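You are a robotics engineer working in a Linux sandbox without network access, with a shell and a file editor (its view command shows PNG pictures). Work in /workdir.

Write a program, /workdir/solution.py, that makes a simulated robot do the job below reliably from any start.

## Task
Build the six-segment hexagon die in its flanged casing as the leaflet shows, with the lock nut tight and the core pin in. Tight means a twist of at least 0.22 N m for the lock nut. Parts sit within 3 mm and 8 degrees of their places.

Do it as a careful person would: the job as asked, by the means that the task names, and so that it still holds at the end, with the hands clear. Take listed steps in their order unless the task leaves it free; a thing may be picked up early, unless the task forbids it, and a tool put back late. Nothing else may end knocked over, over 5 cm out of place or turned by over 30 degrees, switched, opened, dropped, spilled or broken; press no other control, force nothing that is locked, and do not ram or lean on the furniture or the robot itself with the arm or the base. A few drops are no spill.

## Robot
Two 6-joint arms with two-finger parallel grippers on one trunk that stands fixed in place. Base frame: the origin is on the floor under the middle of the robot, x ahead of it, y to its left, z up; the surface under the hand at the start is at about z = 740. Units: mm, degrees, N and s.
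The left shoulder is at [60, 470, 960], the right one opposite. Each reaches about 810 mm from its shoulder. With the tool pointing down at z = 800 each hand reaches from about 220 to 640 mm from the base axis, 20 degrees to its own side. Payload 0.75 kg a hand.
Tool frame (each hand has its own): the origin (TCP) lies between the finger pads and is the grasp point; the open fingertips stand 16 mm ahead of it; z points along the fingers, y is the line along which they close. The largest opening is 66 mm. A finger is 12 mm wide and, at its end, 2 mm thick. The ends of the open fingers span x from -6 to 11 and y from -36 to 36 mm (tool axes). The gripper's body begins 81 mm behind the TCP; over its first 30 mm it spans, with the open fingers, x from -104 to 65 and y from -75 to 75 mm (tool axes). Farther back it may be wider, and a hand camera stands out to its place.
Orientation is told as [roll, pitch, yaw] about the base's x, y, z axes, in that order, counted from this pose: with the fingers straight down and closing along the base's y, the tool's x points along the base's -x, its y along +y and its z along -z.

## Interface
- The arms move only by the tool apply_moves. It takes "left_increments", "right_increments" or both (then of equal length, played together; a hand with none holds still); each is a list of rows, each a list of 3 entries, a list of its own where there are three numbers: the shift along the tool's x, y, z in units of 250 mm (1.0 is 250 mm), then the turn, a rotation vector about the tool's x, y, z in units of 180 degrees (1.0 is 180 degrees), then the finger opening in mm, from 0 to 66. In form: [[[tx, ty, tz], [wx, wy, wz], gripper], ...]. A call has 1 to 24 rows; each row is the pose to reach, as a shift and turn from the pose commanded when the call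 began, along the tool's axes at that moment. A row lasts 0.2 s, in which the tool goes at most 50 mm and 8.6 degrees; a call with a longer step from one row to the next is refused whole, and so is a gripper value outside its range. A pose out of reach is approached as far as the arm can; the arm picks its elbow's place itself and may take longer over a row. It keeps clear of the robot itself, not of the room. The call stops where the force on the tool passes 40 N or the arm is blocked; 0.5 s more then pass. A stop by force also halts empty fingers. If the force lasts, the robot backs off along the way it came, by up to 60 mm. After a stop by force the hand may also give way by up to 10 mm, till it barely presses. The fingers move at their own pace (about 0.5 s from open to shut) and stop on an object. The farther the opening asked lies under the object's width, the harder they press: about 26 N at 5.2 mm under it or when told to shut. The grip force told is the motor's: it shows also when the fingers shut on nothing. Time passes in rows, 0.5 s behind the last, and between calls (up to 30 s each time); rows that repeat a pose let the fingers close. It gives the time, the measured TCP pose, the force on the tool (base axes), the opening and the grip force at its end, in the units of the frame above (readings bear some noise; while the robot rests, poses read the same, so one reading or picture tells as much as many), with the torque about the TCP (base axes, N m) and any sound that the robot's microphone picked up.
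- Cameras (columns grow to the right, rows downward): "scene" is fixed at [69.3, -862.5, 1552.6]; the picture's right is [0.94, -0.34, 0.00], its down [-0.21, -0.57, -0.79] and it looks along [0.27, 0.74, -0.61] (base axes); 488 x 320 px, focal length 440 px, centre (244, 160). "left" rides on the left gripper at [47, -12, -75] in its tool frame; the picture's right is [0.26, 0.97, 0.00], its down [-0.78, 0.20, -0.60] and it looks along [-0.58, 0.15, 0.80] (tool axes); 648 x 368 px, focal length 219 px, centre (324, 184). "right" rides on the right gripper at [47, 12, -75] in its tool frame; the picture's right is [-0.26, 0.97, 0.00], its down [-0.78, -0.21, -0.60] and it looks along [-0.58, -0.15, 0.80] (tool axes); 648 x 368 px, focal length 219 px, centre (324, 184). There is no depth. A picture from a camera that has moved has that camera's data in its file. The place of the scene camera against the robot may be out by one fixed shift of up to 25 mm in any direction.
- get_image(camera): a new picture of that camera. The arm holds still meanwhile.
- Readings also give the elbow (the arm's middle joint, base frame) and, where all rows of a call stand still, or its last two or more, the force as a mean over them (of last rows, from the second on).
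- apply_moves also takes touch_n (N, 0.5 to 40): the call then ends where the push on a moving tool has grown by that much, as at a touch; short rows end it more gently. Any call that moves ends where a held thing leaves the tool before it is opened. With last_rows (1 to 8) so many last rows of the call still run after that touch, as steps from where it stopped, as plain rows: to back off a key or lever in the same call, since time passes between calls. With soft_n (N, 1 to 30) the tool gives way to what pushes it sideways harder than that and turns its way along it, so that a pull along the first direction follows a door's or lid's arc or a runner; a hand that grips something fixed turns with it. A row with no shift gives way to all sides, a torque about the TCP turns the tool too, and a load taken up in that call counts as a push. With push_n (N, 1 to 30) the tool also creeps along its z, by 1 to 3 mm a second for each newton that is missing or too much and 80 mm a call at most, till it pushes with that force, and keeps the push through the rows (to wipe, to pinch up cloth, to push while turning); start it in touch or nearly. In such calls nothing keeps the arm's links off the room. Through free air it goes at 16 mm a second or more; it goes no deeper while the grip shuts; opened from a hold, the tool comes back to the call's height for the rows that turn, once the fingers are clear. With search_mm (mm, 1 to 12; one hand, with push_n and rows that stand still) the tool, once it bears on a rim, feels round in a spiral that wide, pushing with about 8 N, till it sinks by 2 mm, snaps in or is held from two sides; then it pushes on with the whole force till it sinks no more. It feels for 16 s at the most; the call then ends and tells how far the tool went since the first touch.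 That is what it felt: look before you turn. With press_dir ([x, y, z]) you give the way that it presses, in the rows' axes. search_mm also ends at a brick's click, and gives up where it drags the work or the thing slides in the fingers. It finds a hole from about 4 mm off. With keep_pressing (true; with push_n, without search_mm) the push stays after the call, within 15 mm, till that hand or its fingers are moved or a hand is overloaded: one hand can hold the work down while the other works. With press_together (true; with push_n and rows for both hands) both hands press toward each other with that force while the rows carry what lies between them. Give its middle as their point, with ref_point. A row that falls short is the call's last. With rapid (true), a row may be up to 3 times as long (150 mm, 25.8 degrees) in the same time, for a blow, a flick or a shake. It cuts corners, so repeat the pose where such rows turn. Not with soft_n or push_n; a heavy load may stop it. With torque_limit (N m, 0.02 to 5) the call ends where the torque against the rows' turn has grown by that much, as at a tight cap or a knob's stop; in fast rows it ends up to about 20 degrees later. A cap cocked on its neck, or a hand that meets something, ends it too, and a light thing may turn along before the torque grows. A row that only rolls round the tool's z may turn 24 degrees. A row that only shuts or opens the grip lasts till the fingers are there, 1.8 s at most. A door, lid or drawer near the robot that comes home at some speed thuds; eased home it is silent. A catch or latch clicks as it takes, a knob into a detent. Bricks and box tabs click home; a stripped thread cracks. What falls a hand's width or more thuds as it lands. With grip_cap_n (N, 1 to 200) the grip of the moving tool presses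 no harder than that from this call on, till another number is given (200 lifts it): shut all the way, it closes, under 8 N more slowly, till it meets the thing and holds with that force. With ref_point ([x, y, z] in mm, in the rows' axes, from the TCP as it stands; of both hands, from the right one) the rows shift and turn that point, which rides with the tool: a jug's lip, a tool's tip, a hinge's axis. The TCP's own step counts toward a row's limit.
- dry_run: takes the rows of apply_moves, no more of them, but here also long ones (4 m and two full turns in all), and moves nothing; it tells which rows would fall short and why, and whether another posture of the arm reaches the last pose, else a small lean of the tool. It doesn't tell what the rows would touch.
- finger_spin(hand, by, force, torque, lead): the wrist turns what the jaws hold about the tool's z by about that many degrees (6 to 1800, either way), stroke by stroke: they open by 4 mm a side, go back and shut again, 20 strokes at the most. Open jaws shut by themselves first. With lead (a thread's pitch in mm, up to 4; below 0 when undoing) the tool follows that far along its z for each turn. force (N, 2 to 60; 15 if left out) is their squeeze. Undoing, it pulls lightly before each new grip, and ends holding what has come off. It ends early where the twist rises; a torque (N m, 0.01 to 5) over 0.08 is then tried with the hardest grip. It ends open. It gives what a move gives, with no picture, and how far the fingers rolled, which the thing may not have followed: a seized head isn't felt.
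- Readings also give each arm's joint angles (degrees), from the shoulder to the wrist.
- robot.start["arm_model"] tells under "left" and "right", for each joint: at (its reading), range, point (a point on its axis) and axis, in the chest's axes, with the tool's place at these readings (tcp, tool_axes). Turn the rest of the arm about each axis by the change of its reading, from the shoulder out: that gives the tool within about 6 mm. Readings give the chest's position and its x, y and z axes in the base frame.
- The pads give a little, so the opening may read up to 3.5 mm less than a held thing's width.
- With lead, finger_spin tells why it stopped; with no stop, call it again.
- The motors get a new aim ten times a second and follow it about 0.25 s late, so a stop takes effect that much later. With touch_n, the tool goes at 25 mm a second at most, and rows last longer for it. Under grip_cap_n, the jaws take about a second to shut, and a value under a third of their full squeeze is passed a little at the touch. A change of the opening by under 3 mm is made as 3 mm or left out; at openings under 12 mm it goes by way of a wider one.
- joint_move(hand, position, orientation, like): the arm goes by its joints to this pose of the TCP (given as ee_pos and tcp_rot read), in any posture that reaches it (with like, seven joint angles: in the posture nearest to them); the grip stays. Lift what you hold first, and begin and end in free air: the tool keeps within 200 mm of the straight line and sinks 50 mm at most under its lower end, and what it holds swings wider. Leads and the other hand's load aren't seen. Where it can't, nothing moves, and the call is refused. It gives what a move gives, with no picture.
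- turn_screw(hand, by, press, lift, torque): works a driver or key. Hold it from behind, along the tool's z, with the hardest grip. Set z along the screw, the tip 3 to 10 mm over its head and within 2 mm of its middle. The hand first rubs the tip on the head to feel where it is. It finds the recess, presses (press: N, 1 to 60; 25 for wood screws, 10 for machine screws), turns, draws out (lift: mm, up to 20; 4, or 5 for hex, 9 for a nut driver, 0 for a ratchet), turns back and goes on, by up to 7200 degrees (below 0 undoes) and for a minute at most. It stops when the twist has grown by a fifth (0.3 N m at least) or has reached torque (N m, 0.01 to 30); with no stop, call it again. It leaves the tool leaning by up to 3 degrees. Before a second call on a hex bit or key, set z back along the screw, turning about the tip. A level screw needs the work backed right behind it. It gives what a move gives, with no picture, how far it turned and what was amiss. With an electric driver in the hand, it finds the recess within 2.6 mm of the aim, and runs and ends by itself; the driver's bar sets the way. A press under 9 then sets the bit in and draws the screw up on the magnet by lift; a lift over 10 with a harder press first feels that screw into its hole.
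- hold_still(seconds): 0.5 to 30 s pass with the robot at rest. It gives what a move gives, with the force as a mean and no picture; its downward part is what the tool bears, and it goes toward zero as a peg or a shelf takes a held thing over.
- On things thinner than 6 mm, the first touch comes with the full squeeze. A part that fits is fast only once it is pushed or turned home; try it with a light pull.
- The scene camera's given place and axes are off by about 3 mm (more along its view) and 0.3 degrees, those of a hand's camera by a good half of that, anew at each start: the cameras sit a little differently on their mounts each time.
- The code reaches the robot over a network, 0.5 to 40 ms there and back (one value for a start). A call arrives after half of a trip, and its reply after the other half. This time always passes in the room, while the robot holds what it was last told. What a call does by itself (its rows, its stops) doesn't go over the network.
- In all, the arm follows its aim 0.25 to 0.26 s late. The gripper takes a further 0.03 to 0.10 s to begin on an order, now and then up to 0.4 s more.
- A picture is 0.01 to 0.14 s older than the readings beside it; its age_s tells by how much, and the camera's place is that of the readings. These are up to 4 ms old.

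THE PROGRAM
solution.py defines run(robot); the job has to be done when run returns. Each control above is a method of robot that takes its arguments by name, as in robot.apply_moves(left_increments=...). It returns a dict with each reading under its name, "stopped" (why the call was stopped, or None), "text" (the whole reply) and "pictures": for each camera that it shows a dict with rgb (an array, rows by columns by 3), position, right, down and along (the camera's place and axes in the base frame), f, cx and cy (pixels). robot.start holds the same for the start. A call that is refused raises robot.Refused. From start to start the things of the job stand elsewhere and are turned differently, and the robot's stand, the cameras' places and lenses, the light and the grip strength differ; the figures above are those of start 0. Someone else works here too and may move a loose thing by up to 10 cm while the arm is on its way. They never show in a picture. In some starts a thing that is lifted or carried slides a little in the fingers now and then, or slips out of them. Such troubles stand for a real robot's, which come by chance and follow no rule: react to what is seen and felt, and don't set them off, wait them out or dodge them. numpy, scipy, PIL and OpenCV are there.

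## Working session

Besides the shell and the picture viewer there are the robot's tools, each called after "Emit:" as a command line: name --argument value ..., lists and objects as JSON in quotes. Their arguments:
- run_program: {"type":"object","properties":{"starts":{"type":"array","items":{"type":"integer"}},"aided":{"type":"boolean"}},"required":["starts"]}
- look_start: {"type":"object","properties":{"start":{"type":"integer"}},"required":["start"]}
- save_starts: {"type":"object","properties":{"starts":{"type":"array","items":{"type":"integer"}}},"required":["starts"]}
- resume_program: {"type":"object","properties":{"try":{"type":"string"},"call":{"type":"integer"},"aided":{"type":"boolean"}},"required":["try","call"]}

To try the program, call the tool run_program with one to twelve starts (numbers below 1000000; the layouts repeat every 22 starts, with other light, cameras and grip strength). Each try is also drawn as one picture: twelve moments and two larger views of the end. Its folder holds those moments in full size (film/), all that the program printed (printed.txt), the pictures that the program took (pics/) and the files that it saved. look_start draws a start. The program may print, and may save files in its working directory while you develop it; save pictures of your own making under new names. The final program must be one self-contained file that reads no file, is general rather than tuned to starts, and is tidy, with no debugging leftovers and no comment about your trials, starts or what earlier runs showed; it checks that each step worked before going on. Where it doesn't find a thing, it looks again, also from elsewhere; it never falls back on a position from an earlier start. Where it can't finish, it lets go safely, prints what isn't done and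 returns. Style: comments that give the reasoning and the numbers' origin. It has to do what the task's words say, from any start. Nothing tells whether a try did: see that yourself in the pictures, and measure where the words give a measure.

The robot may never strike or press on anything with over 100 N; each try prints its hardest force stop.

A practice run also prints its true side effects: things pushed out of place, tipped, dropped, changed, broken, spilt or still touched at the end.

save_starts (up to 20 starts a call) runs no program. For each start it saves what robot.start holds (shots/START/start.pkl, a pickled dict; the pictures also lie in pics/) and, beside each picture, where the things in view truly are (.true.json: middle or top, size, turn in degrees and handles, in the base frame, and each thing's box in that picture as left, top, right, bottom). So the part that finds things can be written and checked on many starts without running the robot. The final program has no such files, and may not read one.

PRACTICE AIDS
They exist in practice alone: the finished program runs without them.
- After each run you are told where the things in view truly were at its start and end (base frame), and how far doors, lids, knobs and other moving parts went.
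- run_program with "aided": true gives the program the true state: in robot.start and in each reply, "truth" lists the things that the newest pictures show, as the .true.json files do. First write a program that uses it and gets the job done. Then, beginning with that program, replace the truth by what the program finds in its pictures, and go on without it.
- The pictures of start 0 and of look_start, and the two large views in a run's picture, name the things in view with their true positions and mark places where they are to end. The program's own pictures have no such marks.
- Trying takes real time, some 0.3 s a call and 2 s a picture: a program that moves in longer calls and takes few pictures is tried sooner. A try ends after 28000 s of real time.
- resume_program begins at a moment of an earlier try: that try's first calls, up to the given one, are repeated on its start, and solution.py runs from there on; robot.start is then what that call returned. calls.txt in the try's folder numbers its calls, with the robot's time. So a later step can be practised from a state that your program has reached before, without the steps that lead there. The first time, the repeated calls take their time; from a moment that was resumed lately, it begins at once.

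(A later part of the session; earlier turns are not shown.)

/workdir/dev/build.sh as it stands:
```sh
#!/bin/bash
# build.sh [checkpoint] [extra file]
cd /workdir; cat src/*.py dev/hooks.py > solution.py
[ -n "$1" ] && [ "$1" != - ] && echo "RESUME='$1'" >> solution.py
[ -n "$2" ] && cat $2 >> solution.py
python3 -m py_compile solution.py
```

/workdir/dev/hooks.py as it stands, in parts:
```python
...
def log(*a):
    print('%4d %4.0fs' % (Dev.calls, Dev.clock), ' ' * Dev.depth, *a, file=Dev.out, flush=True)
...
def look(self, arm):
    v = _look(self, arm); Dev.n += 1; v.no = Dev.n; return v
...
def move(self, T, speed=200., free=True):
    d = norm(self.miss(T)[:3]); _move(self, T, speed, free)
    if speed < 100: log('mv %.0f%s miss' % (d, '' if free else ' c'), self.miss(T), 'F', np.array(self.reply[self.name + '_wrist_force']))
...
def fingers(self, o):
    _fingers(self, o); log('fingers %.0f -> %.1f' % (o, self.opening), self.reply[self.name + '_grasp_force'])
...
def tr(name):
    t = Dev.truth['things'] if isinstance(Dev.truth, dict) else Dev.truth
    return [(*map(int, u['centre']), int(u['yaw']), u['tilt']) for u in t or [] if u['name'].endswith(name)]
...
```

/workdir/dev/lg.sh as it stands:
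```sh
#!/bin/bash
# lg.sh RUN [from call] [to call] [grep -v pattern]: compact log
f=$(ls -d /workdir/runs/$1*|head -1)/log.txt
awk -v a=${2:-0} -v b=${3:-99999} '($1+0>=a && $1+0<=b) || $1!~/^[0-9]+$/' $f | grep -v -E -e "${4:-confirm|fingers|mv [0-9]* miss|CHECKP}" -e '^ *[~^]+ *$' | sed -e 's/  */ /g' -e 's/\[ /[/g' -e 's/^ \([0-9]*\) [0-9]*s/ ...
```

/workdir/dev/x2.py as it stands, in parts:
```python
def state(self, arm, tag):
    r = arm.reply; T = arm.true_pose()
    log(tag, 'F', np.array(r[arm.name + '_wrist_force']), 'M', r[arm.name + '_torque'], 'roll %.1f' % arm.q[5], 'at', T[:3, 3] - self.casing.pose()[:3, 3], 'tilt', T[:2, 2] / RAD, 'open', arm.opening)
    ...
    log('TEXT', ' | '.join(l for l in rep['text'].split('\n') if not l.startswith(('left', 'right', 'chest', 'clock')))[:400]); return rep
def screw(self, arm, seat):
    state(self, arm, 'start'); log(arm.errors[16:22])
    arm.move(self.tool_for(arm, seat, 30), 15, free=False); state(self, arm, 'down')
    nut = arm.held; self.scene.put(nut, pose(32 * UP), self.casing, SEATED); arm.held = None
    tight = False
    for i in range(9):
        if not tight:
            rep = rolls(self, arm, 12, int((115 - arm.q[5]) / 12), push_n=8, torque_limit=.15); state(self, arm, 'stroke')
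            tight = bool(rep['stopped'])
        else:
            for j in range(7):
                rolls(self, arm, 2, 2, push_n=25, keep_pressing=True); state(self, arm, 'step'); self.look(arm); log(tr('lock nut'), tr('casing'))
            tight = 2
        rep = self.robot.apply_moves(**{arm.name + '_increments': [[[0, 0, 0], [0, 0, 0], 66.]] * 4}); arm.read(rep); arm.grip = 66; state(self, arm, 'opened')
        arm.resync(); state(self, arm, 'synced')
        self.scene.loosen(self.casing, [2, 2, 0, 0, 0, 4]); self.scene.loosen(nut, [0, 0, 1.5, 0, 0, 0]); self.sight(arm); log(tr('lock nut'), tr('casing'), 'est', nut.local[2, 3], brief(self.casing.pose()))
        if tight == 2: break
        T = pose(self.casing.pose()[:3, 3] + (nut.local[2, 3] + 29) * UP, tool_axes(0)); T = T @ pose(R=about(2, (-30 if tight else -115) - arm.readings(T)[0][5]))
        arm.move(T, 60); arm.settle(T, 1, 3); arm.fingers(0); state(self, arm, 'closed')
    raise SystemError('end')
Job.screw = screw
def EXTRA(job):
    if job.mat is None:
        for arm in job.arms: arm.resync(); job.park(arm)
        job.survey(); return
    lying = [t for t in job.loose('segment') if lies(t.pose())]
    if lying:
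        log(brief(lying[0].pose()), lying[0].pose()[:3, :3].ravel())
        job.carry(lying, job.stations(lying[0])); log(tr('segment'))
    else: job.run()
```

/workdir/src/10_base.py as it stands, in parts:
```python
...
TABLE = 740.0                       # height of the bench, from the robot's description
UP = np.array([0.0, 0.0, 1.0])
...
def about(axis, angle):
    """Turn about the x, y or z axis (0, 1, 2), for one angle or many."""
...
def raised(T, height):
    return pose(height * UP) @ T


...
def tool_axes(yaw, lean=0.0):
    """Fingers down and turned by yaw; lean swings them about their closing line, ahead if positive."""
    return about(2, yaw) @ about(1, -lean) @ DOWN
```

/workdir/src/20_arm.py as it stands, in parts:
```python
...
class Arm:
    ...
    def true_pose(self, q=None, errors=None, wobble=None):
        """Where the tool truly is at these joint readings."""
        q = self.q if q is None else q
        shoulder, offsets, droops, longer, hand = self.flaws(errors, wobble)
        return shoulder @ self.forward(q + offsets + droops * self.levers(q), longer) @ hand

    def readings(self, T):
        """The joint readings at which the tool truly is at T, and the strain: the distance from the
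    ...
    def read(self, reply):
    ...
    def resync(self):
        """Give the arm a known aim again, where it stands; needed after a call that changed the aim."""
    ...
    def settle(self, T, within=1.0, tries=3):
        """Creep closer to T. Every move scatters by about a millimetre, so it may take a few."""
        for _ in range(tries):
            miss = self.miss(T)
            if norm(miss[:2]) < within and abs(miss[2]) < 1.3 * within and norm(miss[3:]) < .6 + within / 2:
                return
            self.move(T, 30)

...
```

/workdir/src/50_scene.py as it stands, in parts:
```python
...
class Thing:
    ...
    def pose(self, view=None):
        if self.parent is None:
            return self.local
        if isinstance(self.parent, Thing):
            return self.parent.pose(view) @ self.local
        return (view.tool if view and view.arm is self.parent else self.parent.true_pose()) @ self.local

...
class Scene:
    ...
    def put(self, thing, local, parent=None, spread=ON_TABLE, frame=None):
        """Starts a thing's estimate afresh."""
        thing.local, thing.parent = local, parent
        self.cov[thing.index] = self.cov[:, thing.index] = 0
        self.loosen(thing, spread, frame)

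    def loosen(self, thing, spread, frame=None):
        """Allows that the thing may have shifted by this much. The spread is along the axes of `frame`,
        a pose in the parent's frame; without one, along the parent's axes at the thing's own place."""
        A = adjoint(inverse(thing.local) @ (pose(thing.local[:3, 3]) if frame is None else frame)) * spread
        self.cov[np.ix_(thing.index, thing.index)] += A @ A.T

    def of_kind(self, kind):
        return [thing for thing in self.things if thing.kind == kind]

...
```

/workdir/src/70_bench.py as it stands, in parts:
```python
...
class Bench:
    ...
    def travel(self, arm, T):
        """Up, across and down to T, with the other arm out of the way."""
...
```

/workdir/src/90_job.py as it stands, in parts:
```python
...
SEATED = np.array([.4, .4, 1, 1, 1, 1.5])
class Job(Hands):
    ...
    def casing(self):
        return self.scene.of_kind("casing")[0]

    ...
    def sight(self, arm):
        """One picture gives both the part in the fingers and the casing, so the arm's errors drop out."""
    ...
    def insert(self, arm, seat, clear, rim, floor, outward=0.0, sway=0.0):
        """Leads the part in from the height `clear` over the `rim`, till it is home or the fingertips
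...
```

```bash
cd /workdir && W=230 dev/lg.sh 017_start18 274 999 'confirm|fingers|mv [0-9]* miss|CHECKP' | head -230
```

```text
274 > build ring
274 > carry (ring@[566.2 44.8 747.9]) 
274 > pick left ring@[566.2 44.8 747.9] grip(lean 30 w 49)
278 adj v62 tool [0.5 -0.1 1.5 -0.0 0.2 -0.0] rin 0.61 d2.6
280 adj v63 tool [0.4 0.0 0.9 -0.1 0.2 0.0] rin 0.53 d4.8
283 mv 14 c miss [0.5 0.4 -0.6 0.1 -0.2 -0.1] F [-2.3 1.2 0.4]
285 > set_down left [480.0 136.0 740.0] y20
287 adj v64 tool [0.0 0.3 0.2 -0.1 0.0 -0.0] nut 0.47 d0.1 seg 0.00 d0.0 seg 0.00 d0.0 rin* 0.62 d2.9
287 held [5.3 0.3 7.4 25.9 19.7 103.1] open 47.5
287 truth seg z776 t0[1.4 0.5 -3.4] seg z776 t0[-0.3 1.9 1.6] rin z765 t0[1.9 -1.4 0.3]
290 mv 8 c miss [-0.4 1.4 -1.9 0.2 0.1 0.1] F [-1.8 0.2 -0.1]
291 mv 0 c miss [0.0 0.4 -0.3 0.2 -0.1 -0.2] F [-0.1 0.6 -1.0]
294 adj v65 tool [-0.2 -0.1 -0.1 0.0 0.1 -0.1] nut 0.55 d0.0 seg 0.00 d0.0 seg 0.00 d0.0 rin 0.69 d0.8
294 truth seg z776 t0[1.4 0.5 -3.4] seg z776 t0[-0.3 1.9 1.6]
294 > build ring
294 > pick left ring@[480.0 133.7 748.0] grip(lean 0 w 49)
298 adj v66 tool [-0.1 -0.0 1.2 -0.1 0.0 0.0] seg 0.40 d0.0 seg 0.00 d0.0 rin 0.68 d1.2
298 truth seg z776 t0[1.4 0.5 -3.4] seg z776 t0[-0.3 1.9 1.6]
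300 adj v67 tool [0.0 0.1 0.6 0.0 -0.0 -0.0] seg 0.00 d0.0 seg 0.00 d0.0 rin 0.64 d0.7
300 truth seg z776 t0[1.4 0.5 -3.4] seg z776 t0[-0.3 1.9 1.6]
302 mv 15 c miss [0.8 0.3 1.1 0.2 -0.1 0.0] F [0.7 -1.6 0.3]
304 > insert left [0.0 -0.0 34.0] y-60 50 50 36.00
308 adj v68 tool [-0.1 0.1 0.3 -0.0 0.1 0.0] eje 0.64 d0.5 seg 0.74 d0.4 seg 0.48 d0.4 seg 0.54 d0.3 seg 0.80 d0.9 seg 0.60 d1.9 seg 0.62 d0.5 rin* 0.59 d0.9 cas 0.66 d0.1
308 held [-0.8 0.1 8.5 -2.4 -0.1 179.2] open 47.9
308 truth eje z767 t0[0.4 1.3 -3.0] seg z776 t0[1.4 0.7 -3.3] seg z776 t0[0.1 -0.3 -0.8] seg z776 t0[0.5 0.8 -2.4] seg z776 t0[0.4 -0.2 -1.9] seg z776 t0[-0.1 1.9 0.0] seg z776 t0[0.2 0.0 1.3] rin z808 t0[-0.0 -0.2 -0.2]
310 adj v69 tool [-0.1 0.0 0.2 -0.0 -0.0 0.0] eje 0.78 d0.8 seg 0.75 d1.0 seg 0.68 d0.7 seg 0.57 d0.2 seg 0.76 d0.7 seg 0.68 d1.7 seg 0.70 d0.5 rin* 0.58 d1.3 cas 0.71 d0.2
310 held [-0.5 -0.0 9.0 0.0 -1.2 179.3] open 47.9
310 truth eje z767 t0[0.4 1.3 -2.3] seg z776 t0[1.4 0.7 -4.3] seg z776 t0[-0.1 -0.3 -1.4] seg z776 t0[0.5 0.8 -2.2] seg z776 t0[0.5 -0.1 -2.5] seg z776 t0[0.1 1.8 -1.5] seg z776 t0[0.3 -0.0 1.6] rin z802 t2[-0.0 0.7 -1.0]
313 > sink left [384.2 263.0 805.4] y167 3
314 mv 9 c miss [0.0 -0.2 0.7 -0.0 0.0 -0.2] F [0.4 -0.9 -1.7]
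314 < sink True [0.0 -0.2 0.7 -0.0 0.0 -0.2]
314 > sink left [384.2 263.0 796.4] y167 3
315 mv 8 c miss [0.4 -0.0 0.7 -0.0 -0.1 -0.0] F [1.4 -0.6 -1.6]
315 < sink True [0.4 -0.0 0.7 -0.0 -0.1 -0.0]
315 > let_go left [0.0 -0.0 34.0] y-60 12
317 mv 22 c miss [0.3 0.7 -1.3 0.2 -0.0 -0.3] F [-0.1 -0.7 -0.6]
319 adj v70 tool [0.0 0.0 0.4 -0.1 -0.0 0.0] eje 0.81 d0.5 seg 0.74 d0.7 seg 0.74 d2.4 seg 0.72 d0.9 seg 0.77 d0.6 seg 0.76 d0.7 seg 0.71 d0.6 rin 0.79 d0.9 cas 0.71 d0.1
319 truth eje z767 t0[0.4 0.3 -2.8] seg z776 t0[1.8 0.6 -4.1] seg z776 t0[0.3 -0.3 -3.5] seg z776 t0[0.3 0.7 -1.6] seg z776 t0[0.4 0.0 -2.1] seg z776 t0[0.3 1.8 -0.9] seg z776 t0[0.1 -0.0 1.2] rin z782 t0[-0.3 0.1 -0.4]
319 > build nut
319 > carry (nut@[436.9 -8.6 755.2]) 
319 > pick left nut@[436.9 -8.6 755.2] grip(lean 15 w 58)
323 adj v71 tool [0.3 -0.1 1.9 -0.1 0.2 0.0] nut 0.54 d0.6
325 adj v72 tool [0.3 0.0 1.2 -0.1 0.2 0.0] nut 0.40 d0.9
325 TROUBLE the nut is not where it was
325 TROUBLE the nut is not where it was
325 TROUBLE the nut is not where it was
325 > seek
334 adj v75 tool [-0.2 0.4 -0.1 -0.1 -0.2 -0.1] eje 0.37 d1.4 seg 0.19 d2.0 seg 0.54 d2.0 seg 0.50 d1.0 seg 0.69 d1.4 seg 0.48 d0.3 seg 0.61 d1.1 rin 0.74 d0.4 pin 0.44 d1.0 cas 0.61 d0.6
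334 truth seg z776 t0[0.9 0.8 -2.3] seg z776 t0[-0.3 0.1 -1.6] seg z776 t0[0.1 0.8 -0.7] seg z776 t0[-0.0 0.0 -0.9] seg z776 t0[0.3 1.8 -1.2] seg z776 t0[0.5 0.2 0.3] rin z782 t0[-0.2 0.3 -0.5]
334 truth seg z776 t0[0.9 0.8 -2.3] seg z776 t0[-0.3 0.1 -1.6] seg z776 t0[0.1 0.8 -0.7] seg z776 t0[-0.0 0.0 -0.9] seg z776 t0[0.3 1.8 -1.2] seg z776 t0[0.5 0.2 0.3] rin z782 t0[-0.2 0.3 -0.5]
334 truth seg z776 t0[0.9 0.8 -2.3] seg z776 t0[-0.3 0.1 -1.6] seg z776 t0[0.1 0.8 -0.7] seg z776 t0[-0.0 0.0 -0.9] seg z776 t0[0.3 1.8 -1.2] seg z776 t0[0.5 0.2 0.3] rin z782 t0[-0.2 0.3 -0.5]
334 > inspect (v73,v74,v75) nut@[437.4 -9.1 755.0]
334 adj v75 tool [0.5 -0.6 3.3 0.3 0.2 0.0] nut 0.76 d2.1
334 > build nut
334 > carry (nut@[436.4 -8.0 755.2]) 
334 > pick left nut@[436.4 -8.0 755.2] grip(lean 15 w 58)
338 adj v76 tool [0.2 -0.1 0.8 -0.1 0.2 0.0] nut 0.49 d0.5
340 adj v77 tool [0.2 -0.0 0.8 -0.0 0.2 -0.0] nut 0.40 d2.4
340 TROUBLE the nut is not where it was
340 TROUBLE the nut is not where it was
340 TROUBLE the nut is not where it was
340 > seek
348 adj v80 tool [-0.3 0.4 -0.3 -0.1 -0.2 -0.2] eje 0.47 d0.5 seg 0.26 d0.6 seg 0.59 d0.4 seg 0.49 d0.2 seg 0.68 d0.3 seg 0.44 d0.2 seg 0.63 d0.3 rin 0.74 d0.2 pin 0.48 d0.6 cas 0.64 d0.2
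348 truth seg z776 t0[0.6 0.9 -1.8] seg z776 t0[-0.3 0.2 -1.3] seg z776 t0[0.1 0.8 -0.6] seg z776 t0[-0.1 0.1 -0.7] seg z776 t0[0.2 1.8 -1.1] seg z776 t0[0.5 0.4 0.2] rin z782 t0[-0.3 0.4 -0.6]
348 truth seg z776 t0[0.6 0.9 -1.8] seg z776 t0[-0.3 0.2 -1.3] seg z776 t0[0.1 0.8 -0.6] seg z776 t0[-0.1 0.1 -0.7] seg z776 t0[0.2 1.8 -1.1] seg z776 t0[0.5 0.4 0.2] rin z782 t0[-0.3 0.4 -0.6]
348 truth seg z776 t0[0.6 0.9 -1.8] seg z776 t0[-0.3 0.2 -1.3] seg z776 t0[0.1 0.8 -0.6] seg z776 t0[-0.1 0.1 -0.7] seg z776 t0[0.2 1.8 -1.1] seg z776 t0[0.5 0.4 0.2] rin z782 t0[-0.3 0.4 -0.6]
348 > inspect (v78,v79,v80) nut@[437.7 -9.1 755.0]
348 adj v80 tool [0.3 -0.7 2.7 0.3 0.2 0.0] nut 0.76 d2.2
348 > build nut
348 > carry (nut@[436.5 -8.0 755.1]) 
348 > pick left nut@[436.5 -8.0 755.1] grip(lean 15 w 58)
351 adj v81 tool [0.2 -0.0 0.7 -0.1 0.2 0.0] nut 0.55 d1.0
353 adj v82 tool [0.1 -0.0 0.6 -0.1 0.2 0.0] nut 0.42 d1.2
353 TROUBLE the nut is not where it was
353 TROUBLE the nut is not where it was
353 TROUBLE the nut is not where it was
353 > seek
362 adj v85 tool [-0.4 0.5 -0.4 -0.1 -0.2 -0.2] eje 0.47 d0.1 seg 0.29 d0.3 seg 0.62 d0.2 seg 0.52 d0.1 seg 0.70 d0.1 seg 0.40 d0.1 seg 0.63 d0.2 rin 0.73 d0.2 pin 0.45 d0.5 cas 0.63 d0.2
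362 truth seg z776 t0[0.5 0.9 -1.6] seg z776 t0[-0.3 0.2 -1.2] seg z776 t0[0.1 0.8 -0.6] seg z776 t0[-0.1 0.1 -0.6] seg z776 t0[0.1 1.8 -1.1] seg z776 t0[0.5 0.4 0.1] rin z782 t0[-0.3 0.5 -0.7]
362 truth seg z776 t0[0.5 0.9 -1.6] seg z776 t0[-0.3 0.2 -1.2] seg z776 t0[0.1 0.8 -0.6] seg z776 t0[-0.1 0.1 -0.6] seg z776 t0[0.1 1.8 -1.1] seg z776 t0[0.5 0.4 0.1] rin z782 t0[-0.3 0.5 -0.7]
362 truth seg z776 t0[0.5 0.9 -1.6] seg z776 t0[-0.3 0.2 -1.2] seg z776 t0[0.1 0.8 -0.6] seg z776 t0[-0.1 0.1 -0.6] seg z776 t0[0.1 1.8 -1.1] seg z776 t0[0.5 0.4 0.1] rin z782 t0[-0.3 0.5 -0.7]
362 > inspect (v83,v84,v85) nut@[436.9 -9.0 755.0]
362 adj v85 tool [0.2 -0.4 2.2 0.2 0.2 -0.0] nut 0.76 d1.7
362 > build nut
362 > carry (nut@[436.4 -8.0 755.1]) 
362 > pick left nut@[436.4 -8.0 755.1] grip(lean 15 w 58)
366 adj v86 tool [0.2 -0.1 0.5 -0.1 0.2 0.0] nut 0.55 d1.2
368 adj v87 tool [0.0 0.0 0.1 -0.1 0.2 0.0] nut 0.46 d2.6
370 mv 13 c miss [0.3 0.7 -1.0 0.1 -0.1 -0.2] F [0.7 -0.4 0.2]
372 > set_down left [384.0 40.0 740.0] y0
374 adj v88 tool [0.0 0.0 0.0 0.0 0.0 0.0] nut* 0.47 d1.3
374 held [1.4 -0.0 17.1 16.1 6.4 134.2] open 57.6
374 truth nut z770 t0[0.2 -3.0 0.2]
376 mv 8 c miss [-1.0 0.2 -2.4 0.2 0.2 0.1] F [-0.1 1.2 -2.0]
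377 mv 0 c miss [0.4 0.8 -0.4 0.1 -0.3 -0.2] F [-0.1 -0.5 -2.7]
380 adj v89 tool [0.1 -0.0 0.3 -0.0 0.1 0.0] nut 0.63 d1.6
380 > build nut
380 > pick left nut@[385.0 38.9 755.0] grip(lean 0 w 58)
383 adj v90 tool [-0.1 0.0 0.9 -0.1 0.1 0.0] nut 0.67 d0.6
385 adj v91 tool [0.0 -0.0 0.2 0.0 0.1 0.0] nut 0.54 d0.8
387 mv 15 c miss [-0.1 0.2 -0.1 0.1 0.1 -0.2] F [-0.9 2.2 -0.7]
389 > insert left [0.0 0.0 38.0] y0 50 50 0
393 adj v92 tool [-0.1 -0.1 0.6 -0.1 0.0 0.0] eje 0.00 d0.0 seg 0.41 d0.0 seg 0.00 d0.0 seg 0.00 d0.0 seg 0.50 d0.5 seg 0.61 d0.3 seg 0.00 d0.0 rin 0.71 d0.9 cas 0.76 d0.2 nut* 0.56 d0.4
393 held [-3.0 0.2 16.9 -0.4 0.3 120.1] open 57.2
393 truth seg z776 t0[0.5 0.9 -1.7] seg z776 t0[-0.3 0.2 -1.2] seg z776 t0[0.1 0.8 -0.6] seg z776 t0[-0.0 -0.2 -0.5] seg z776 t0[0.2 1.8 -0.9] seg z776 t0[0.5 0.4 0.1] rin z782 t0[-0.4 0.7 -1.6] nut z814 t0[0.2 0.4 0.3]
395 adj v93 tool [0.0 -0.0 0.7 -0.0 0.0 0.0] eje 0.00 d0.0 seg 0.26 d0.3 seg 0.00 d0.0 seg 0.00 d0.0 seg 0.63 d0.3 seg 0.51 d0.4 seg 0.00 d0.0 rin 0.66 d0.9 cas 0.79 d0.2 nut* 0.57 d0.1
395 held [-3.0 0.2 16.9 -0.5 0.1 120.2] open 57.2
395 truth seg z776 t0[0.5 1.1 -1.8] seg z776 t0[-0.3 0.2 -1.2] seg z776 t0[0.1 0.7 -0.6] seg z776 t0[0.0 -0.4 -0.6] seg z776 t0[0.2 1.7 -0.7] seg z776 t0[0.4 0.4 0.1] rin z782 t0[-0.6 0.4 -1.9] nut z810 t1[-0.3 0.7 -0.4]
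397 > sink left [382.2 262.4 813.3] y167 0.00
398 mv 9 c miss [0.1 -0.1 -0.3 -0.0 -0.1 -0.1] F [-0.3 -0.5 -1.9]
398 < sink True [0.1 -0.1 -0.3 -0.0 -0.1 -0.1]
398 > sink left [382.2 262.4 808.3] y167 0.00
399 mv 5 c miss [-0.0 0.2 0.5 0.1 -0.1 -0.1] F [0.3 -0.9 -3.2]
399 < sink True [-0.0 0.2 0.5 0.1 -0.1 -0.1]
399 start F [0.3 -0.9 -3.2] M [0.05, 0.03, 0.04] roll -18.1 at [0.6 -0.4 67.4] tilt [-0.4 -0.3] open 57.2
399 [0.5 0.0 0.5 0.2 0.1 0.0]
400 mv 8 c miss [0.2 -0.0 -1.3 -0.0 -0.2 0.0] F [-1.6 -0.2 2.9]
400 down F [-1.6 -0.2 2.9] M [-0.21, 0.19, -0.03] roll -18.0 at [0.4 -0.2 60.2] tilt [-0.5 -0.1] open 57.2
401 TEXT 
401 stroke F [-5.4 3.2 6.8] M [0.23, 0.13, 0.06] roll 113.7 at [0.0 -0.4 59.1] tilt [-0.3 0.2] open 57.2
402 opened F [-0.8 0.6 -0.2] M [0.0, -0.09, -0.02] roll 113.8 at [-0.4 -0.2 59.2] tilt [-0.5 0.3] open 65.9
403 synced F [-1.5 1.4 -0.6] M [-0.01, -0.03, 0.02] roll 113.7 at [-1.1 0.2 59.1] tilt [-0.7 0.4] open 65.9
404 adj v94 tool [0.0 -0.0 0.2 -0.0 0.0 0.0] eje 0.85 d1.0 seg 0.54 d0.8 seg 0.49 d0.9 seg 0.58 d0.4 seg 0.40 d0.1 seg 0.68 d0.5 seg 0.66 d0.5 rin 0.00 d0.1 cas 0.82 d1.2 nut 0.56 d1.4
404 truth eje z767 t0[-0.2 0.1 -0.2] seg z776 t0[-0.9 -0.2 -1.1] seg z776 t0[-0.6 0.1 -0.8] seg z776 t0[-0.7 -0.0 -0.9] seg z776 t0[0.1 -0.6 -0.5] seg z776 t0[0.1 0.3 -0.3] seg z776 t0[0.4 0.5 0.4] rin z782 t0[-1.6 0.4 -1.9] nut z
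404 [(382, 261, 786, 81, 0)] [(382, 261, 757, 47, 0)] est 30.86892609885944 [382.0 262.5 740.4] y46
409 closed F [-0.6 1.5 -0.2] M [0.06, 0.01, 0.0] roll -114.9 at [0.3 -0.4 60.7] tilt [0.0 -0.1] open 57.6
410 TEXT 
410 stroke F [-5.8 3.3 10.0] M [0.17, 0.1, 0.09] roll 112.9 at [0.8 0.1 58.9] tilt [-0.2 0.2] open 57.6
411 opened F [0.0 0.6 -0.3] M [0.0, -0.08, -0.03] roll 112.7 at [0.3 0.3 59.0] tilt [-0.3 0.4] open 65.9
412 synced F [-0.7 0.6 -0.4] M [0.0, -0.03, -0.01] roll 112.9 at [0.1 0.3 59.0] tilt [-0.4 0.3] open 65.9
413 adj v95 tool [-0.0 -0.0 0.2 -0.0 0.1 0.0] eje 0.82 d0.3 seg 0.58 d0.2 seg 0.52 d0.3 seg 0.58 d0.2 seg 0.36 d0.0 seg 0.60 d0.2 seg 0.67 d0.4 rin 0.00 d0.0 cas 0.75 d0.4 nut 0.59 d1.4
413 truth eje z767 t0[-0.2 -0.0 -0.0] seg z776 t0[0.1 -0.3 -1.1] seg z776 t0[-0.5 0.0 -0.5] seg z776 t0[0.3 -0.1 -0.7] seg z776 t0[1.1 -0.6 -0.5] seg z776 t0[0.1 0.2 -0.1] seg z776 t0[0.5 0.5 0.7] rin z782 t0[-0.6 0.4 -1.9] nut z7
413 [(383, 261, 785, -146, 0)] [(383, 261, 757, 47, 0)] est 29.643311034900233 [382.4 262.4 740.4] y46
418 closed F [-0.4 0.6 -0.3] M [0.15, 0.14, 0.01] roll -114.9 at [-0.2 -0.4 57.8] tilt [-0.2 0.1] open 57.2
419 TEXT 
419 stroke F [-7.5 3.9 11.0] M [-0.11, 0.01, 0.12] roll 112.6 at [-0.0 0.1 55.6] tilt [-0.1 0.5] open 57.2
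420 opened F [-0.7 -0.1 -0.1] M [-0.03, 0.01, 0.0] roll 112.6 at [-0.3 0.1 55.7] tilt [-0.2 0.6] open 65.9
421 synced F [-1.7 0.4 -0.7] M [-0.01, -0.01, 0.01] roll 112.6 at [-0.7 -0.0 55.8] tilt [-0.3 0.5] open 65.9
422 adj v96 tool [-0.0 0.0 0.1 0.0 0.1 0.0] eje 0.84 d0.2 seg 0.66 d0.3 seg 0.48 d0.4 seg 0.58 d0.2 seg 0.45 d0.0 seg 0.58 d0.4 seg 0.60 d0.2 rin 0.00 d0.0 cas 0.80 d0.3 nut 0.55 d1.1
422 truth eje z767 t0[-0.1 -0.1 0.1] seg z776 t0[-0.8 -0.4 -1.2] seg z776 t0[-1.3 -0.1 -0.3] seg z776 t0[-0.6 -0.1 -0.6] seg z776 t0[0.1 -0.5 -0.5] seg z776 t0[-0.8 0.1 0.2] seg z776 t0[-0.6 0.5 0.7] rin z782 t0[-1.6 0.4 -1.8] nut
422 [(382, 261, 783, -13, 0)] [(382, 261, 757, 47, 0)] est 28.550649855666475 [382.3 262.5 740.4] y47
426 closed F [0.2 -0.1 0.0] M [0.11, -0.05, 0.02] roll -114.8 at [0.0 -0.6 57.5] tilt [-0.0 -0.1] open 57.6
427 TEXT 
427 stroke F [-4.5 4.0 13.0] M [0.15, 0.22, 0.09] roll 112.6 at [0.2 0.2 55.9] tilt [-0.1 0.5] open 57.6
428 opened F [-1.5 -0.6 0.7] M [0.0, -0.05, 0.04] roll 112.7 at [-0.0 0.2 55.9] tilt [-0.2 0.5] open 65.9
429 synced F [1.2 -0.9 -0.1] M [0.09, 0.04, 0.02] roll 112.8 at [-0.0 0.1 55.9] tilt [-0.1 0.4] open 65.9
430 adj v97 tool [-0.0 0.0 -0.1 0.0 0.1 0.0] eje 0.86 d0.3 seg 0.66 d0.1 seg 0.52 d0.2 seg 0.59 d0.2 seg 0.40 d0.0 seg 0.63 d0.4 seg 0.65 d0.6 rin 0.00 d0.0 cas 0.75 d0.6 nut 0.50 d1.4
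430 truth eje z767 t0[-0.1 -0.3 -0.0] seg z776 t0[0.2 -0.5 -1.2] seg z776 t0[-0.2 -0.1 -0.2] seg z776 t0[0.4 -0.2 -0.7] seg z776 t0[1.2 -0.6 -0.5] seg z776 t0[0.2 0.1 0.5] seg z776 t0[0.5 0.6 1.1] rin z782 t0[-0.6 0.4 -1.8] nut z7
430 [(383, 261, 782, 122, 0)] [(383, 261, 757, 47, 0)] est 27.304906051340527 [382.1 262.6 740.4] y46
434 closed F [0.6 -0.5 0.0] M [0.1, 0.22, -0.05] roll -114.8 at [0.3 -0.0 56.1] tilt [-0.0 -0.0] open 57.2
435 TEXT 
435 stroke F [-5.4 3.0 9.0] M [-0.11, -0.12, 0.1] roll 112.6 at [0.3 -0.4 54.5] tilt [-0.1 0.3] open 57.2
436 opened F [-0.7 0.5 -0.7] M [-0.04, -0.06, 0.01] roll 112.6 at [0.2 -0.3 54.6] tilt [-0.1 0.3] open 65.9
437 synced F [0.4 -0.4 -0.5] M [0.01, 0.02, 0.04] roll 112.6 at [0.1 -0.5 54.6] tilt [-0.1 0.3] open 65.9
438 adj v98 tool [-0.0 -0.0 -0.0 -0.0 0.1 0.0] eje 0.85 d0.3 seg 0.66 d0.1 seg 0.62 d0.3 seg 0.63 d0.1 seg 0.52 d0.3 seg 0.61 d0.3 seg 0.66 d0.3 rin 0.00 d0.0 cas 0.77 d0.4 nut 0.54 d1.3
438 truth eje z767 t0[-0.0 -0.4 -0.2] seg z776 t0[0.2 -0.6 -1.2] seg z776 t0[-0.2 -0.2 0.1] seg z776 t0[0.4 -0.2 -0.7] seg z776 t0[1.0 -0.6 -0.3] seg z776 t0[0.3 0.1 0.8] seg z776 t0[0.5 0.6 1.3] rin z782 t0[-0.6 0.4 -1.8] nut z78
438 [(383, 261, 781, -105, 0)] [(383, 261, 757, 47, 0)] est 26.181073712946855 [382.3 262.5 740.4] y46
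443 closed F [-0.7 0.9 -0.3] M [-0.07, -0.29, -0.02] roll -114.8 at [0.1 -1.0 55.4] tilt [0.1 -0.1] open 57.2
444 !! apply_moves left joints allow a turn about the tool's z of: [240.0, -110.0] | stopped in row 6 (left hand): the torque grew by the amount asked; the commanded pose is now the measured one
444 TEXT stopped in row 6 (left hand): the torque grew by the amount asked; the commanded pose is now the measured one
444 stroke F [0.0 0.4 -0.2] M [-0.08, -0.24, -0.09] roll -65.4 at [-0.2 -0.6 54.7] tilt [-0.1 -0.3] open 57.2
445 opened F [-0.7 -0.5 -0.3] M [0.0, -0.02, -0.07] roll -65.6 at [-0.7 -0.3 54.8] tilt [-0.3 -0.1] open 65.9
446 synced F [-1.0 -0.3 -0.8] M [-0.01, -0.01, -0.08] roll -65.6 at [-0.7 -0.4 54.8] tilt [-0.3 -0.1] open 65.9
447 adj v99 tool [0.0 0.0 -0.3 0.0 0.1 -0.0] eje 0.81 d0.4 seg 0.51 d0.6 seg 0.56 d0.4 seg 0.51 d0.9 seg 0.68 d0.5 seg 0.63 d1.2 seg 0.60 d0.2 rin 0.00 d0.0 cas 0.91 d2.8 nut 0.58 d1.0
447 truth eje z767 t0[-0.0 -0.2 0.0] seg z776 t0[-0.5 -0.5 -0.8] seg z776 t0[-0.7 -0.8 -0.1] seg z776 t0[-0.2 -0.3 0.0] seg z776 t0[0.4 -0.9 -0.0] seg z776 t0[-0.1 -0.1 -0.3] seg z776 t0[0.1 0.7 1.2] rin z782 t0[-1.6 0.4 -1.8] nut
447 [(383, 261, 781, -153, 0)] [(383, 261, 757, 43, 0)] est 25.79928670578928 [382.5 262.5 740.4] y43
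449 closed F [-0.5 -0.7 1.1] M [0.29, 0.05, 0.05] roll -30.0 at [-0.6 -0.3 54.9] tilt [-0.1 0.0] open 57.6
450 TEXT 
450 step F [-3.6 3.7 15.3] M [0.17, 0.13, 0.07] roll -26.5 at [3.1 -0.5 45.6] tilt [0.5 -0.4] open 58.0
451 [(383, 261, 781, -155, 0)] [(383, 261, 757, 43, 0)]
452 TEXT 
452 step F [-8.9 7.7 29.7] M [0.67, 0.33, 0.33] roll -23.0 at [4.1 -0.3 40.9] tilt [0.7 -0.5] open 57.6
453 [(383, 261, 781, -156, 0)] [(383, 261, 757, 43, 0)]
454 TEXT 
454 step F [-5.8 3.0 25.2] M [0.77, 0.15, 0.47] roll -19.3 at [3.9 -0.7 40.9] tilt [0.7 -0.5] open 57.6
455 [(383, 261, 781, -159, 0)] [(383, 261, 757, 42, 0)]
456 TEXT 
456 step F [-6.7 3.7 24.9] M [0.69, 0.2, 0.55] roll -15.3 at [3.9 -1.2 40.9] tilt [0.6 -0.7] open 57.6
457 [(384, 261, 781, -162, 0)] [(384, 261, 757, 41, 0)]
458 TEXT 
458 step F [-6.8 3.4 26.6] M [0.31, 0.35, 0.5] roll -11.6 at [4.0 -1.6 40.8] tilt [0.8 -0.5] open 57.6
459 [(384, 260, 781, -165, 0)] [(384, 260, 757, 38, 0)]
460 TEXT 
460 step F [-7.9 3.3 25.2] M [0.72, 0.04, 0.56] roll -7.4 at [3.9 -2.0 40.9] tilt [0.8 -0.6] open 57.2
461 [(384, 260, 781, -169, 0)] [(384, 260, 757, 35, 0)]
462 TEXT 
462 step F [-8.5 3.8 23.8] M [0.61, -0.17, 0.54] roll -3.2 at [3.9 -2.3 40.9] tilt [0.8 -0.7] open 57.2
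463 [(385, 260, 781, -172, 0)] [(385, 260, 757, 32, 0)]
464 opened F [-5.4 4.0 22.3] M [-0.45, 0.65, -0.15] roll -2.0 at [5.0 -2.7 40.9] tilt [1.0 -0.7] open 65.9
465 synced F [-0.5 -0.3 2.1] M [-0.08, -0.01, 0.03] roll -2.0 at [4.7 -2.6 41.0] tilt [0.9 -0.6] open 65.9
466 adj v107 tool [0.2 0.0 -0.4 -0.0 0.0 -0.0] eje 0.80 d0.4 seg 0.71 d0.4 seg 0.64 d0.1 seg 0.63 d0.4 seg 0.61 d0.7 seg 0.49 d1.7 seg 0.57 d0.3 rin 0.00 d0.0 cas 0.42 d7.8 nut 0.52 d0.4
466 truth eje z767 t0[-0.1 -0.2 0.2] seg z776 t0[0.8 0.2 -0.8] seg z776 t0[0.2 -0.4 -0.1] seg z776 t0[0.5 -0.6 0.2] seg z776 t0[0.5 0.8 0.4] seg z776 t0[0.2 1.0 -1.5] seg z776 t0[-0.2 1.0 1.4] rin z782 t0[-0.5 1.5 -1.8] nut z781 t
466 [(385, 260, 781, -172, 0)] [(385, 260, 757, 32, 0)] est 25.888102241662903 [384.2 261.7 740.4] y36
466 Traceback (most recent call last):
 File "solution.py", line 1713, in run
 (EXTRA or Job.run)(job)
 File "solution.py", line 1754, in EXTRA
 else: job.run()
 File "solution.py", line 1582, in run
 self.build(self.to_do()[0])
 File "solution.py", line 1700, in build
 checkpoint(self); return _build(self, kind)
 File "solution.py", line 1625, in g
 try: r = f(self, *a, **k)
 File "solution.py", line 1545, in build
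 self.screw(arm, seat)
 File "solution.py", line 1744, in screw
 raise SystemError('end')
SystemError: end
```

```bash
cd /workdir && grep -E "fingers 0" runs/017_start18/log.txt | tail -4; python3 dev/ov.py 017_start18 2 140,60,520,340 99 107 71 72 72p 77
```

```text
 426  686s   fingers 0 -> 57.6 29.2
 434  705s   fingers 0 -> 57.2 29.3
 443  727s   fingers 0 -> 57.2 28.9
 449  735s   fingers 0 -> 57.6 29.0
```

View /workdir/v/a.png

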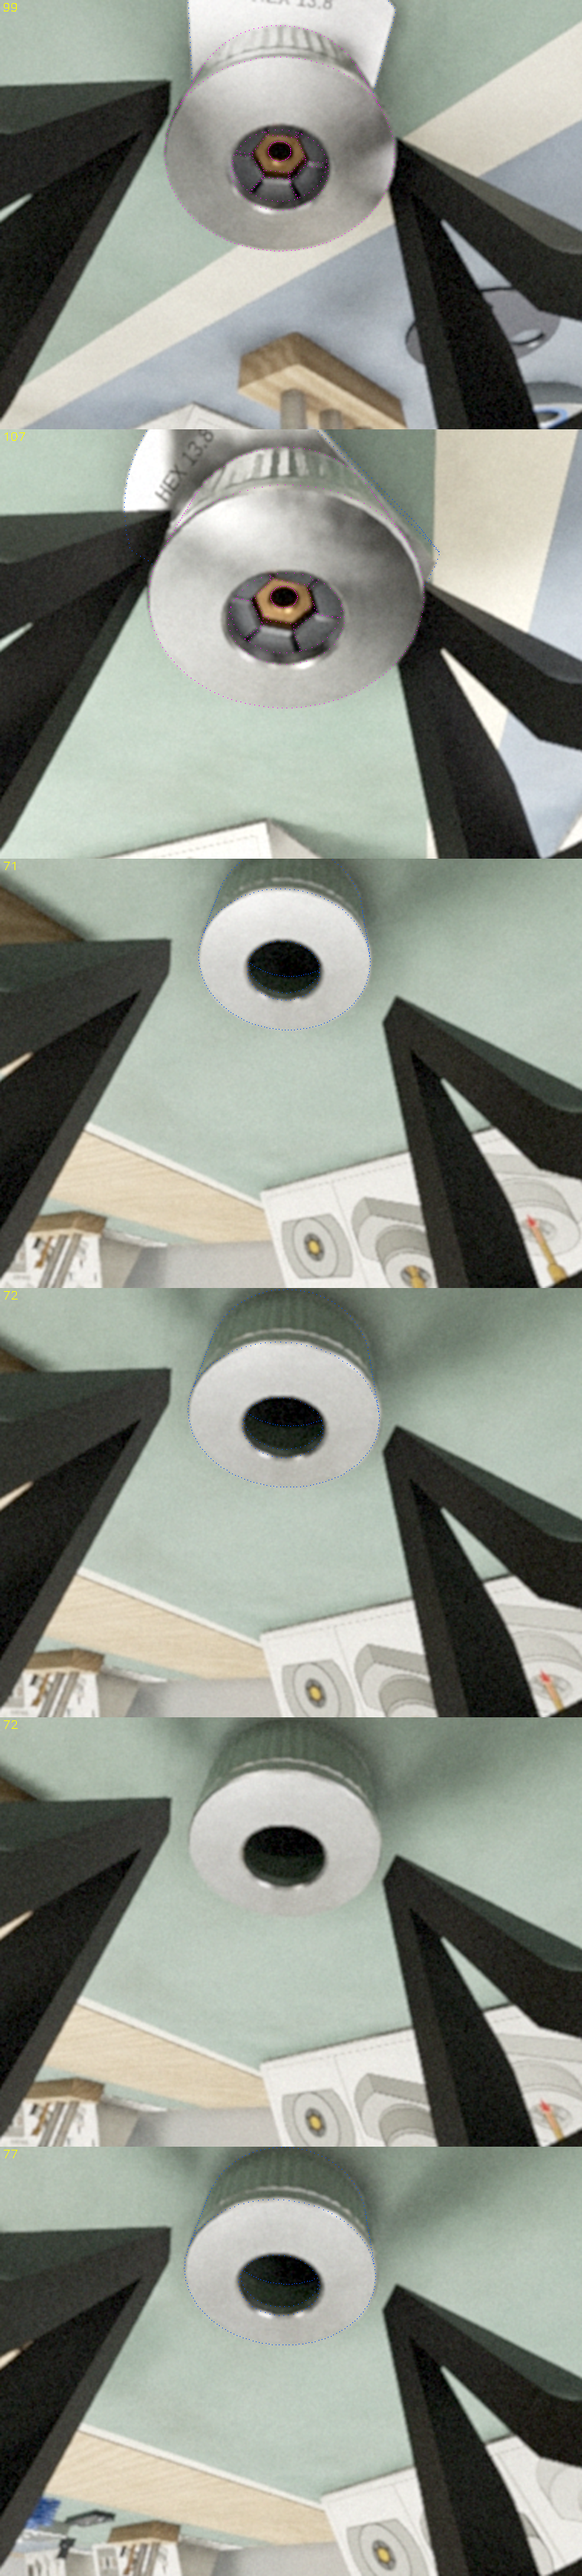

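```bash
cd /workdir && sed -n '436,446p' runs/017_start18/calls.txt | cut -c1-150; python3 - <<'E'
import sys; sys.path.insert(0,'dev')
s=open('dev/x2.py').read()
s=s[:s.index('def screw')]+'''
def EXTRA(job):
    self = job; arm = job.arms[0]; arm.read(job.robot.start); arm.grip = 66; arm.resync()
    nut = job.scene.of_kind('nut')[0]; job.scene.put(nut, pose(26.2 * UP), job.casing, SEATED)
    self.sight(arm); self.sight(arm)
    def regrip(roll):
        rep = self.robot.apply_moves(**{arm.name + '_increments': [[[0, 0, 0], [0, 0, 0], 66.]] * 4}); arm.read(rep); arm.grip = 66; arm.resync()
        self.scene.loosen(self.casing, [2, 2, 0, 0, 0, 4]); self.sight(arm)
        T = pose(self.casing.pose()[:3, 3] + (nut.local[2, 3] + 29) * UP, tool_axes(0)); T = T @ pose(R=about(2, roll - arm.readings(T)[0][5]))
        arm.move(T, 60); arm.settle(T, .7, 4); arm.fingers(0); state(self, arm, 'closed')
    def steps(n, step, rows, **k):
        for j in range(n):
            rep = self.robot.apply_moves(**{arm.name + '_increments': [[[0, 0, 0], [0, 0, min(i + 1, rows) * step / 180], 0.] for i in range(rows + 3)]}, **k); arm.read(rep)
            self.look(arm); state(self, arm, 'step %s %s' % (tr('lock nut')[0][3], tr('casing')[0][3]))
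    regrip(-100)
    steps(2, 3, 4, push_n=4, keep_pressing=True)
    steps(8, 1.5, 2, push_n=4, keep_pressing=True)
    for push in (8, 11, 14):
        log('PUSH', push); steps(3, 1.5, 3, push_n=push, keep_pressing=True)
    regrip(0); log('UNDO')
    steps(7, -1.5, 2, push_n=11, keep_pressing=True)
    regrip(0)
    # fingertips on the table
    arm.fingers(66); arm.move(raised(arm.true_pose(), 50), 60)
    T = pose([400, 100, TABLE + 50], tool_axes(0)); self.travel(arm, T); self.sight(arm); arm.fingers(20)
    for h in (24, 21, 19, 17, 15, 13, 11):
        T[2, 3] = TABLE + h; arm.move(T, 20, free=False); log('table', h, arm.true_pose()[2, 3] - TABLE)
    arm.move(raised(T, 50))
'''
open('dev/x3.py','w').write(s)
E
dev/build.sh runs/017_start18/cp380.pkl dev/x3.py
```

```text
436 713.7 s apply_moves
437 714.4 s joint_move
438 714.4 s get_image
439 719.2 s apply_moves
440 722.5 s apply_moves
441 724.0 s apply_moves
442 725.5 s apply_moves
443 727.0 s apply_moves
444 729.1 s apply_moves
445 730.4 s apply_moves
446 731.1 s joint_move
```

Emit:
resume_program --try "017_start18" --call 438 --aided true

```text
start 18: the program ran to its end; ended at 816 s after 93 calls; force stops 0; side effects: none; picture: runs/018_start18/film.png
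truly, at the start (base frame, mm): flanged casing middle [382.0, 262.0, 757.0], turned 47.0 degrees; hex ejector middle [557.0, 120.0, 759.0], turned -24.0 degrees; carbide segment middle [444.0, 181.0, 754.0], turned -68.0 degrees; carbide segment middle [278.0, -25.0, 754.0], turned 65.0 degrees; carbide segment middle [333.0, -35.0, 754.0], turned 124.0 degrees; carbide segment middle [361.0, 100.0, 754.0], turned 107.0 degrees; carbide segment middle [326.0, 178.0, 754.0], turned -174.0 degrees; carbide segment middle [377.0, 57.0, 754.0], turned -98.0 degrees; clamp ring middle [562.0, 48.0, 748.0], turned -80.0 degrees; core pin middle [400.0, -155.0, 779.0], turned -78.0 degrees; lock nut middle [436.0, -6.0, 755.0], turned 176.0 degrees; pin block middle [395.0, -134.0, 753.0], turned -78.0 degrees; blue piercing punch middle [510.0, 421.0, 779.0], turned -90.0 degrees; yellow hexagon punch middle [510.0, 465.0, 778.0], turned -90.0 degrees; keeper disc middle [390.0, 475.0, 748.0], turned -75.0 degrees; punch stand middle [510.0, 465.0, 752.0], turned -90.0 degrees
truly, at the end (base frame, mm): flanged casing middle [385.0, 260.0, 757.0], turned 37.0 degrees; carbide segment middle [395.0, 267.0, 776.0], turned 38.0 degrees; core pin middle [400.0, -155.0, 779.0], turned -78.0 degrees; lock nut middle [385.0, 260.0, 781.0], turned -150.0 degrees; pin block middle [395.0, -134.0, 753.0], turned -78.0 degrees; blue piercing punch middle [510.0, 421.0, 779.0], turned -90.0 degrees; leaflet middle [753.0, 11.0, 873.0], turned -75.0 degrees; keeper disc middle [390.0, 475.0, 748.0], turned -75.0 degrees; yellow hexagon punch middle [510.0, 465.0, 778.0], turned -90.0 degrees; punch stand middle [510.0, 465.0, 752.0], turned -90.0 degrees; red upsetting punch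 middle [510.0, 509.0, 779.0], turned -90.0 degrees
calls 473 real 471
```

```bash
cd /workdir && W=170 dev/lg.sh 018_start18 274 999 'confirm|truth|adj|mv [0-9]* miss|CHECKP' | head -90
```

```text
393 fingers 0 -> 57.2 29.1
393 closed F [-0.5 1.2 0.1] M [0.02, -0.16, -0.02] roll -99.6 at [-0.8 0.4 53.5] tilt [-0.3 0.2] open 57.2
395 step -117 47 F [-4.0 2.4 7.6] M [0.01, -0.08, 0.05] roll -88.1 at [-0.6 0.3 53.4] tilt [-0.3 0.0] open 57.2
397 step -129 47 F [-4.0 3.9 9.4] M [0.15, 0.21, 0.07] roll -76.0 at [-0.6 0.3 53.3] tilt [-0.3 -0.0] open 57.2
399 step -132 47 F [-2.8 2.7 3.7] M [0.05, -0.1, 0.07] roll -73.0 at [-0.6 0.3 53.3] tilt [-0.3 -0.1] open 57.2
401 step -135 47 F [-3.1 2.8 7.7] M [0.17, 0.2, 0.05] roll -70.2 at [-0.5 0.3 53.3] tilt [-0.3 0.0] open 57.2
403 step -138 47 F [-3.1 2.3 4.9] M [0.21, 0.16, 0.06] roll -66.9 at [-0.5 0.3 53.2] tilt [-0.3 -0.0] open 57.2
405 step -141 47 F [-3.3 1.4 6.7] M [0.2, 0.22, 0.07] roll -63.9 at [-0.5 0.3 53.2] tilt [-0.4 -0.1] open 57.2
407 step -144 47 F [-0.2 0.0 4.4] M [0.24, 0.19, 0.05] roll -61.0 at [-0.6 0.3 53.1] tilt [-0.3 -0.1] open 57.2
409 step -147 47 F [-1.7 2.0 8.0] M [0.21, 0.19, 0.07] roll -57.8 at [-0.5 0.4 53.2] tilt [-0.4 -0.1] open 57.2
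411 step -150 47 F [-1.0 0.6 5.0] M [0.27, 0.19, 0.07] roll -55.0 at [-0.5 0.3 53.2] tilt [-0.3 -0.2] open 57.2
413 step -152 47 F [-2.1 2.0 6.7] M [0.24, 0.2, 0.19] roll -52.5 at [-0.5 0.4 53.1] tilt [-0.3 -0.2] open 57.2
413 PUSH 8
415 step -156 46 F [-4.9 3.3 10.4] M [-0.12, 0.05, 0.33] roll -48.5 at [0.3 0.3 52.8] tilt [-0.1 -0.2] open 57.2
417 step -160 44 F [-2.6 2.5 10.2] M [0.19, 0.12, 0.35] roll -43.6 at [1.1 0.1 52.3] tilt [-0.1 -0.4] open 57.2
419 step -163 41 F [-1.7 2.4 8.7] M [0.24, 0.13, 0.36] roll -38.9 at [2.3 -0.1 52.0] tilt [0.2 -0.6] open 57.2
419 PUSH 11
421 step -166 39 F [-3.7 4.0 13.2] M [0.06, 0.11, 0.46] roll -35.0 at [2.4 -0.4 51.3] tilt [0.3 -0.5] open 57.2
423 step -167 38 F [-3.1 3.1 13.3] M [0.07, 0.07, 0.26] roll -29.8 at [3.0 -0.7 49.3] tilt [0.3 -0.6] open 57.2
425 step -167 38 F [-3.1 2.4 12.1] M [0.03, 0.15, 0.39] roll -26.3 at [3.6 -0.6 48.2] tilt [0.4 -0.7] open 57.2
425 PUSH 14
427 step -168 37 F [-2.8 2.7 14.9] M [0.11, 0.12, 0.08] roll -20.5 at [4.2 -1.0 45.2] tilt [0.4 -0.7] open 57.2
429 step -168 37 F [-3.3 1.5 14.7] M [0.07, 0.08, 0.24] roll -16.1 at [4.5 -1.3 42.4] tilt [0.5 -0.8] open 57.6
431 step -170 36 F [-4.7 1.9 15.3] M [0.29, -0.04, 0.44] roll -12.2 at [4.5 -1.6 40.8] tilt [0.3 -0.8] open 57.6
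436 fingers 0 -> 57.2 28.8
436 closed F [0.9 -0.7 0.2] M [0.29, -0.07, -0.05] roll -0.2 at [-0.1 -0.2 55.3] tilt [-0.1 -0.1] open 57.2
436 UNDO
438 step -168 37 F [-3.6 3.8 14.1] M [0.11, 0.09, -0.23] roll -2.3 at [2.0 -1.4 53.1] tilt [0.6 -0.3] open 57.2
440 step -166 37 F [-5.3 3.7 13.4] M [0.01, 0.05, -0.35] roll -5.3 at [2.1 -1.4 53.0] tilt [0.7 -0.2] open 57.2
442 step -162 37 F [-4.7 3.8 10.9] M [-0.13, -0.01, -0.2] roll -8.7 at [2.0 -1.5 53.0] tilt [0.7 -0.2] open 57.2
444 step -159 37 F [-4.0 3.3 14.3] M [0.06, 0.15, -0.13] roll -12.0 at [2.1 -1.5 52.9] tilt [0.7 -0.2] open 57.2
446 step -156 37 F [-3.3 4.0 12.3] M [-0.01, 0.13, -0.04] roll -14.9 at [2.1 -1.4 53.0] tilt [0.7 -0.2] open 57.2
448 step -153 37 F [-3.9 3.2 12.0] M [0.07, 0.12, -0.12] roll -17.8 at [2.1 -1.4 52.9] tilt [0.8 -0.3] open 57.2
450 step -150 37 F [-4.2 4.7 14.5] M [0.05, 0.17, -0.09] roll -20.8 at [2.2 -1.4 52.9] tilt [0.8 -0.2] open 57.2
459 fingers 0 -> 57.6 29.1
459 closed F [-0.7 1.1 0.7] M [0.11, -0.11, -0.01] roll 0.1 at [0.3 -0.1 54.8] tilt [0.1 -0.0] open 57.6
460 fingers 66 -> 65.9 0.0
465 fingers 20 -> 20.5 0.1
466 mv 24 c miss [-0.5 -0.0 0.0 0.1 0.2 0.1] F [-1.1 -0.1 -0.7]
466 table 24 23.959450923296913
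467 mv 3 c miss [-0.8 0.6 -0.7 0.3 0.3 -0.0] F [-0.2 0.7 -0.9]
467 table 21 21.73836378051908
468 mv 3 c miss [0.3 0.1 0.5 0.0 -0.1 -0.1] F [0.1 1.4 0.0]
468 table 19 18.469002349878792
469 mv 1 c miss [-0.6 0.9 -1.1 0.3 0.2 -0.0] F [0.3 0.1 -0.4]
469 table 17 18.085428840511554
470 mv 3 c miss [-1.4 1.6 -3.2 0.5 0.4 -0.0] F [1.0 -0.9 2.5]
470 table 15 18.202252631117517
471 mv 6 c miss [-1.4 1.4 -5.2 0.4 0.3 0.1] F [-2.4 2.2 2.9]
471 table 13 18.195371876724153
472 mv 7 c miss [-1.5 1.6 -7.2 0.4 0.4 0.1] F [-2.1 2.1 3.2]
472 table 11 18.201246858737363
```

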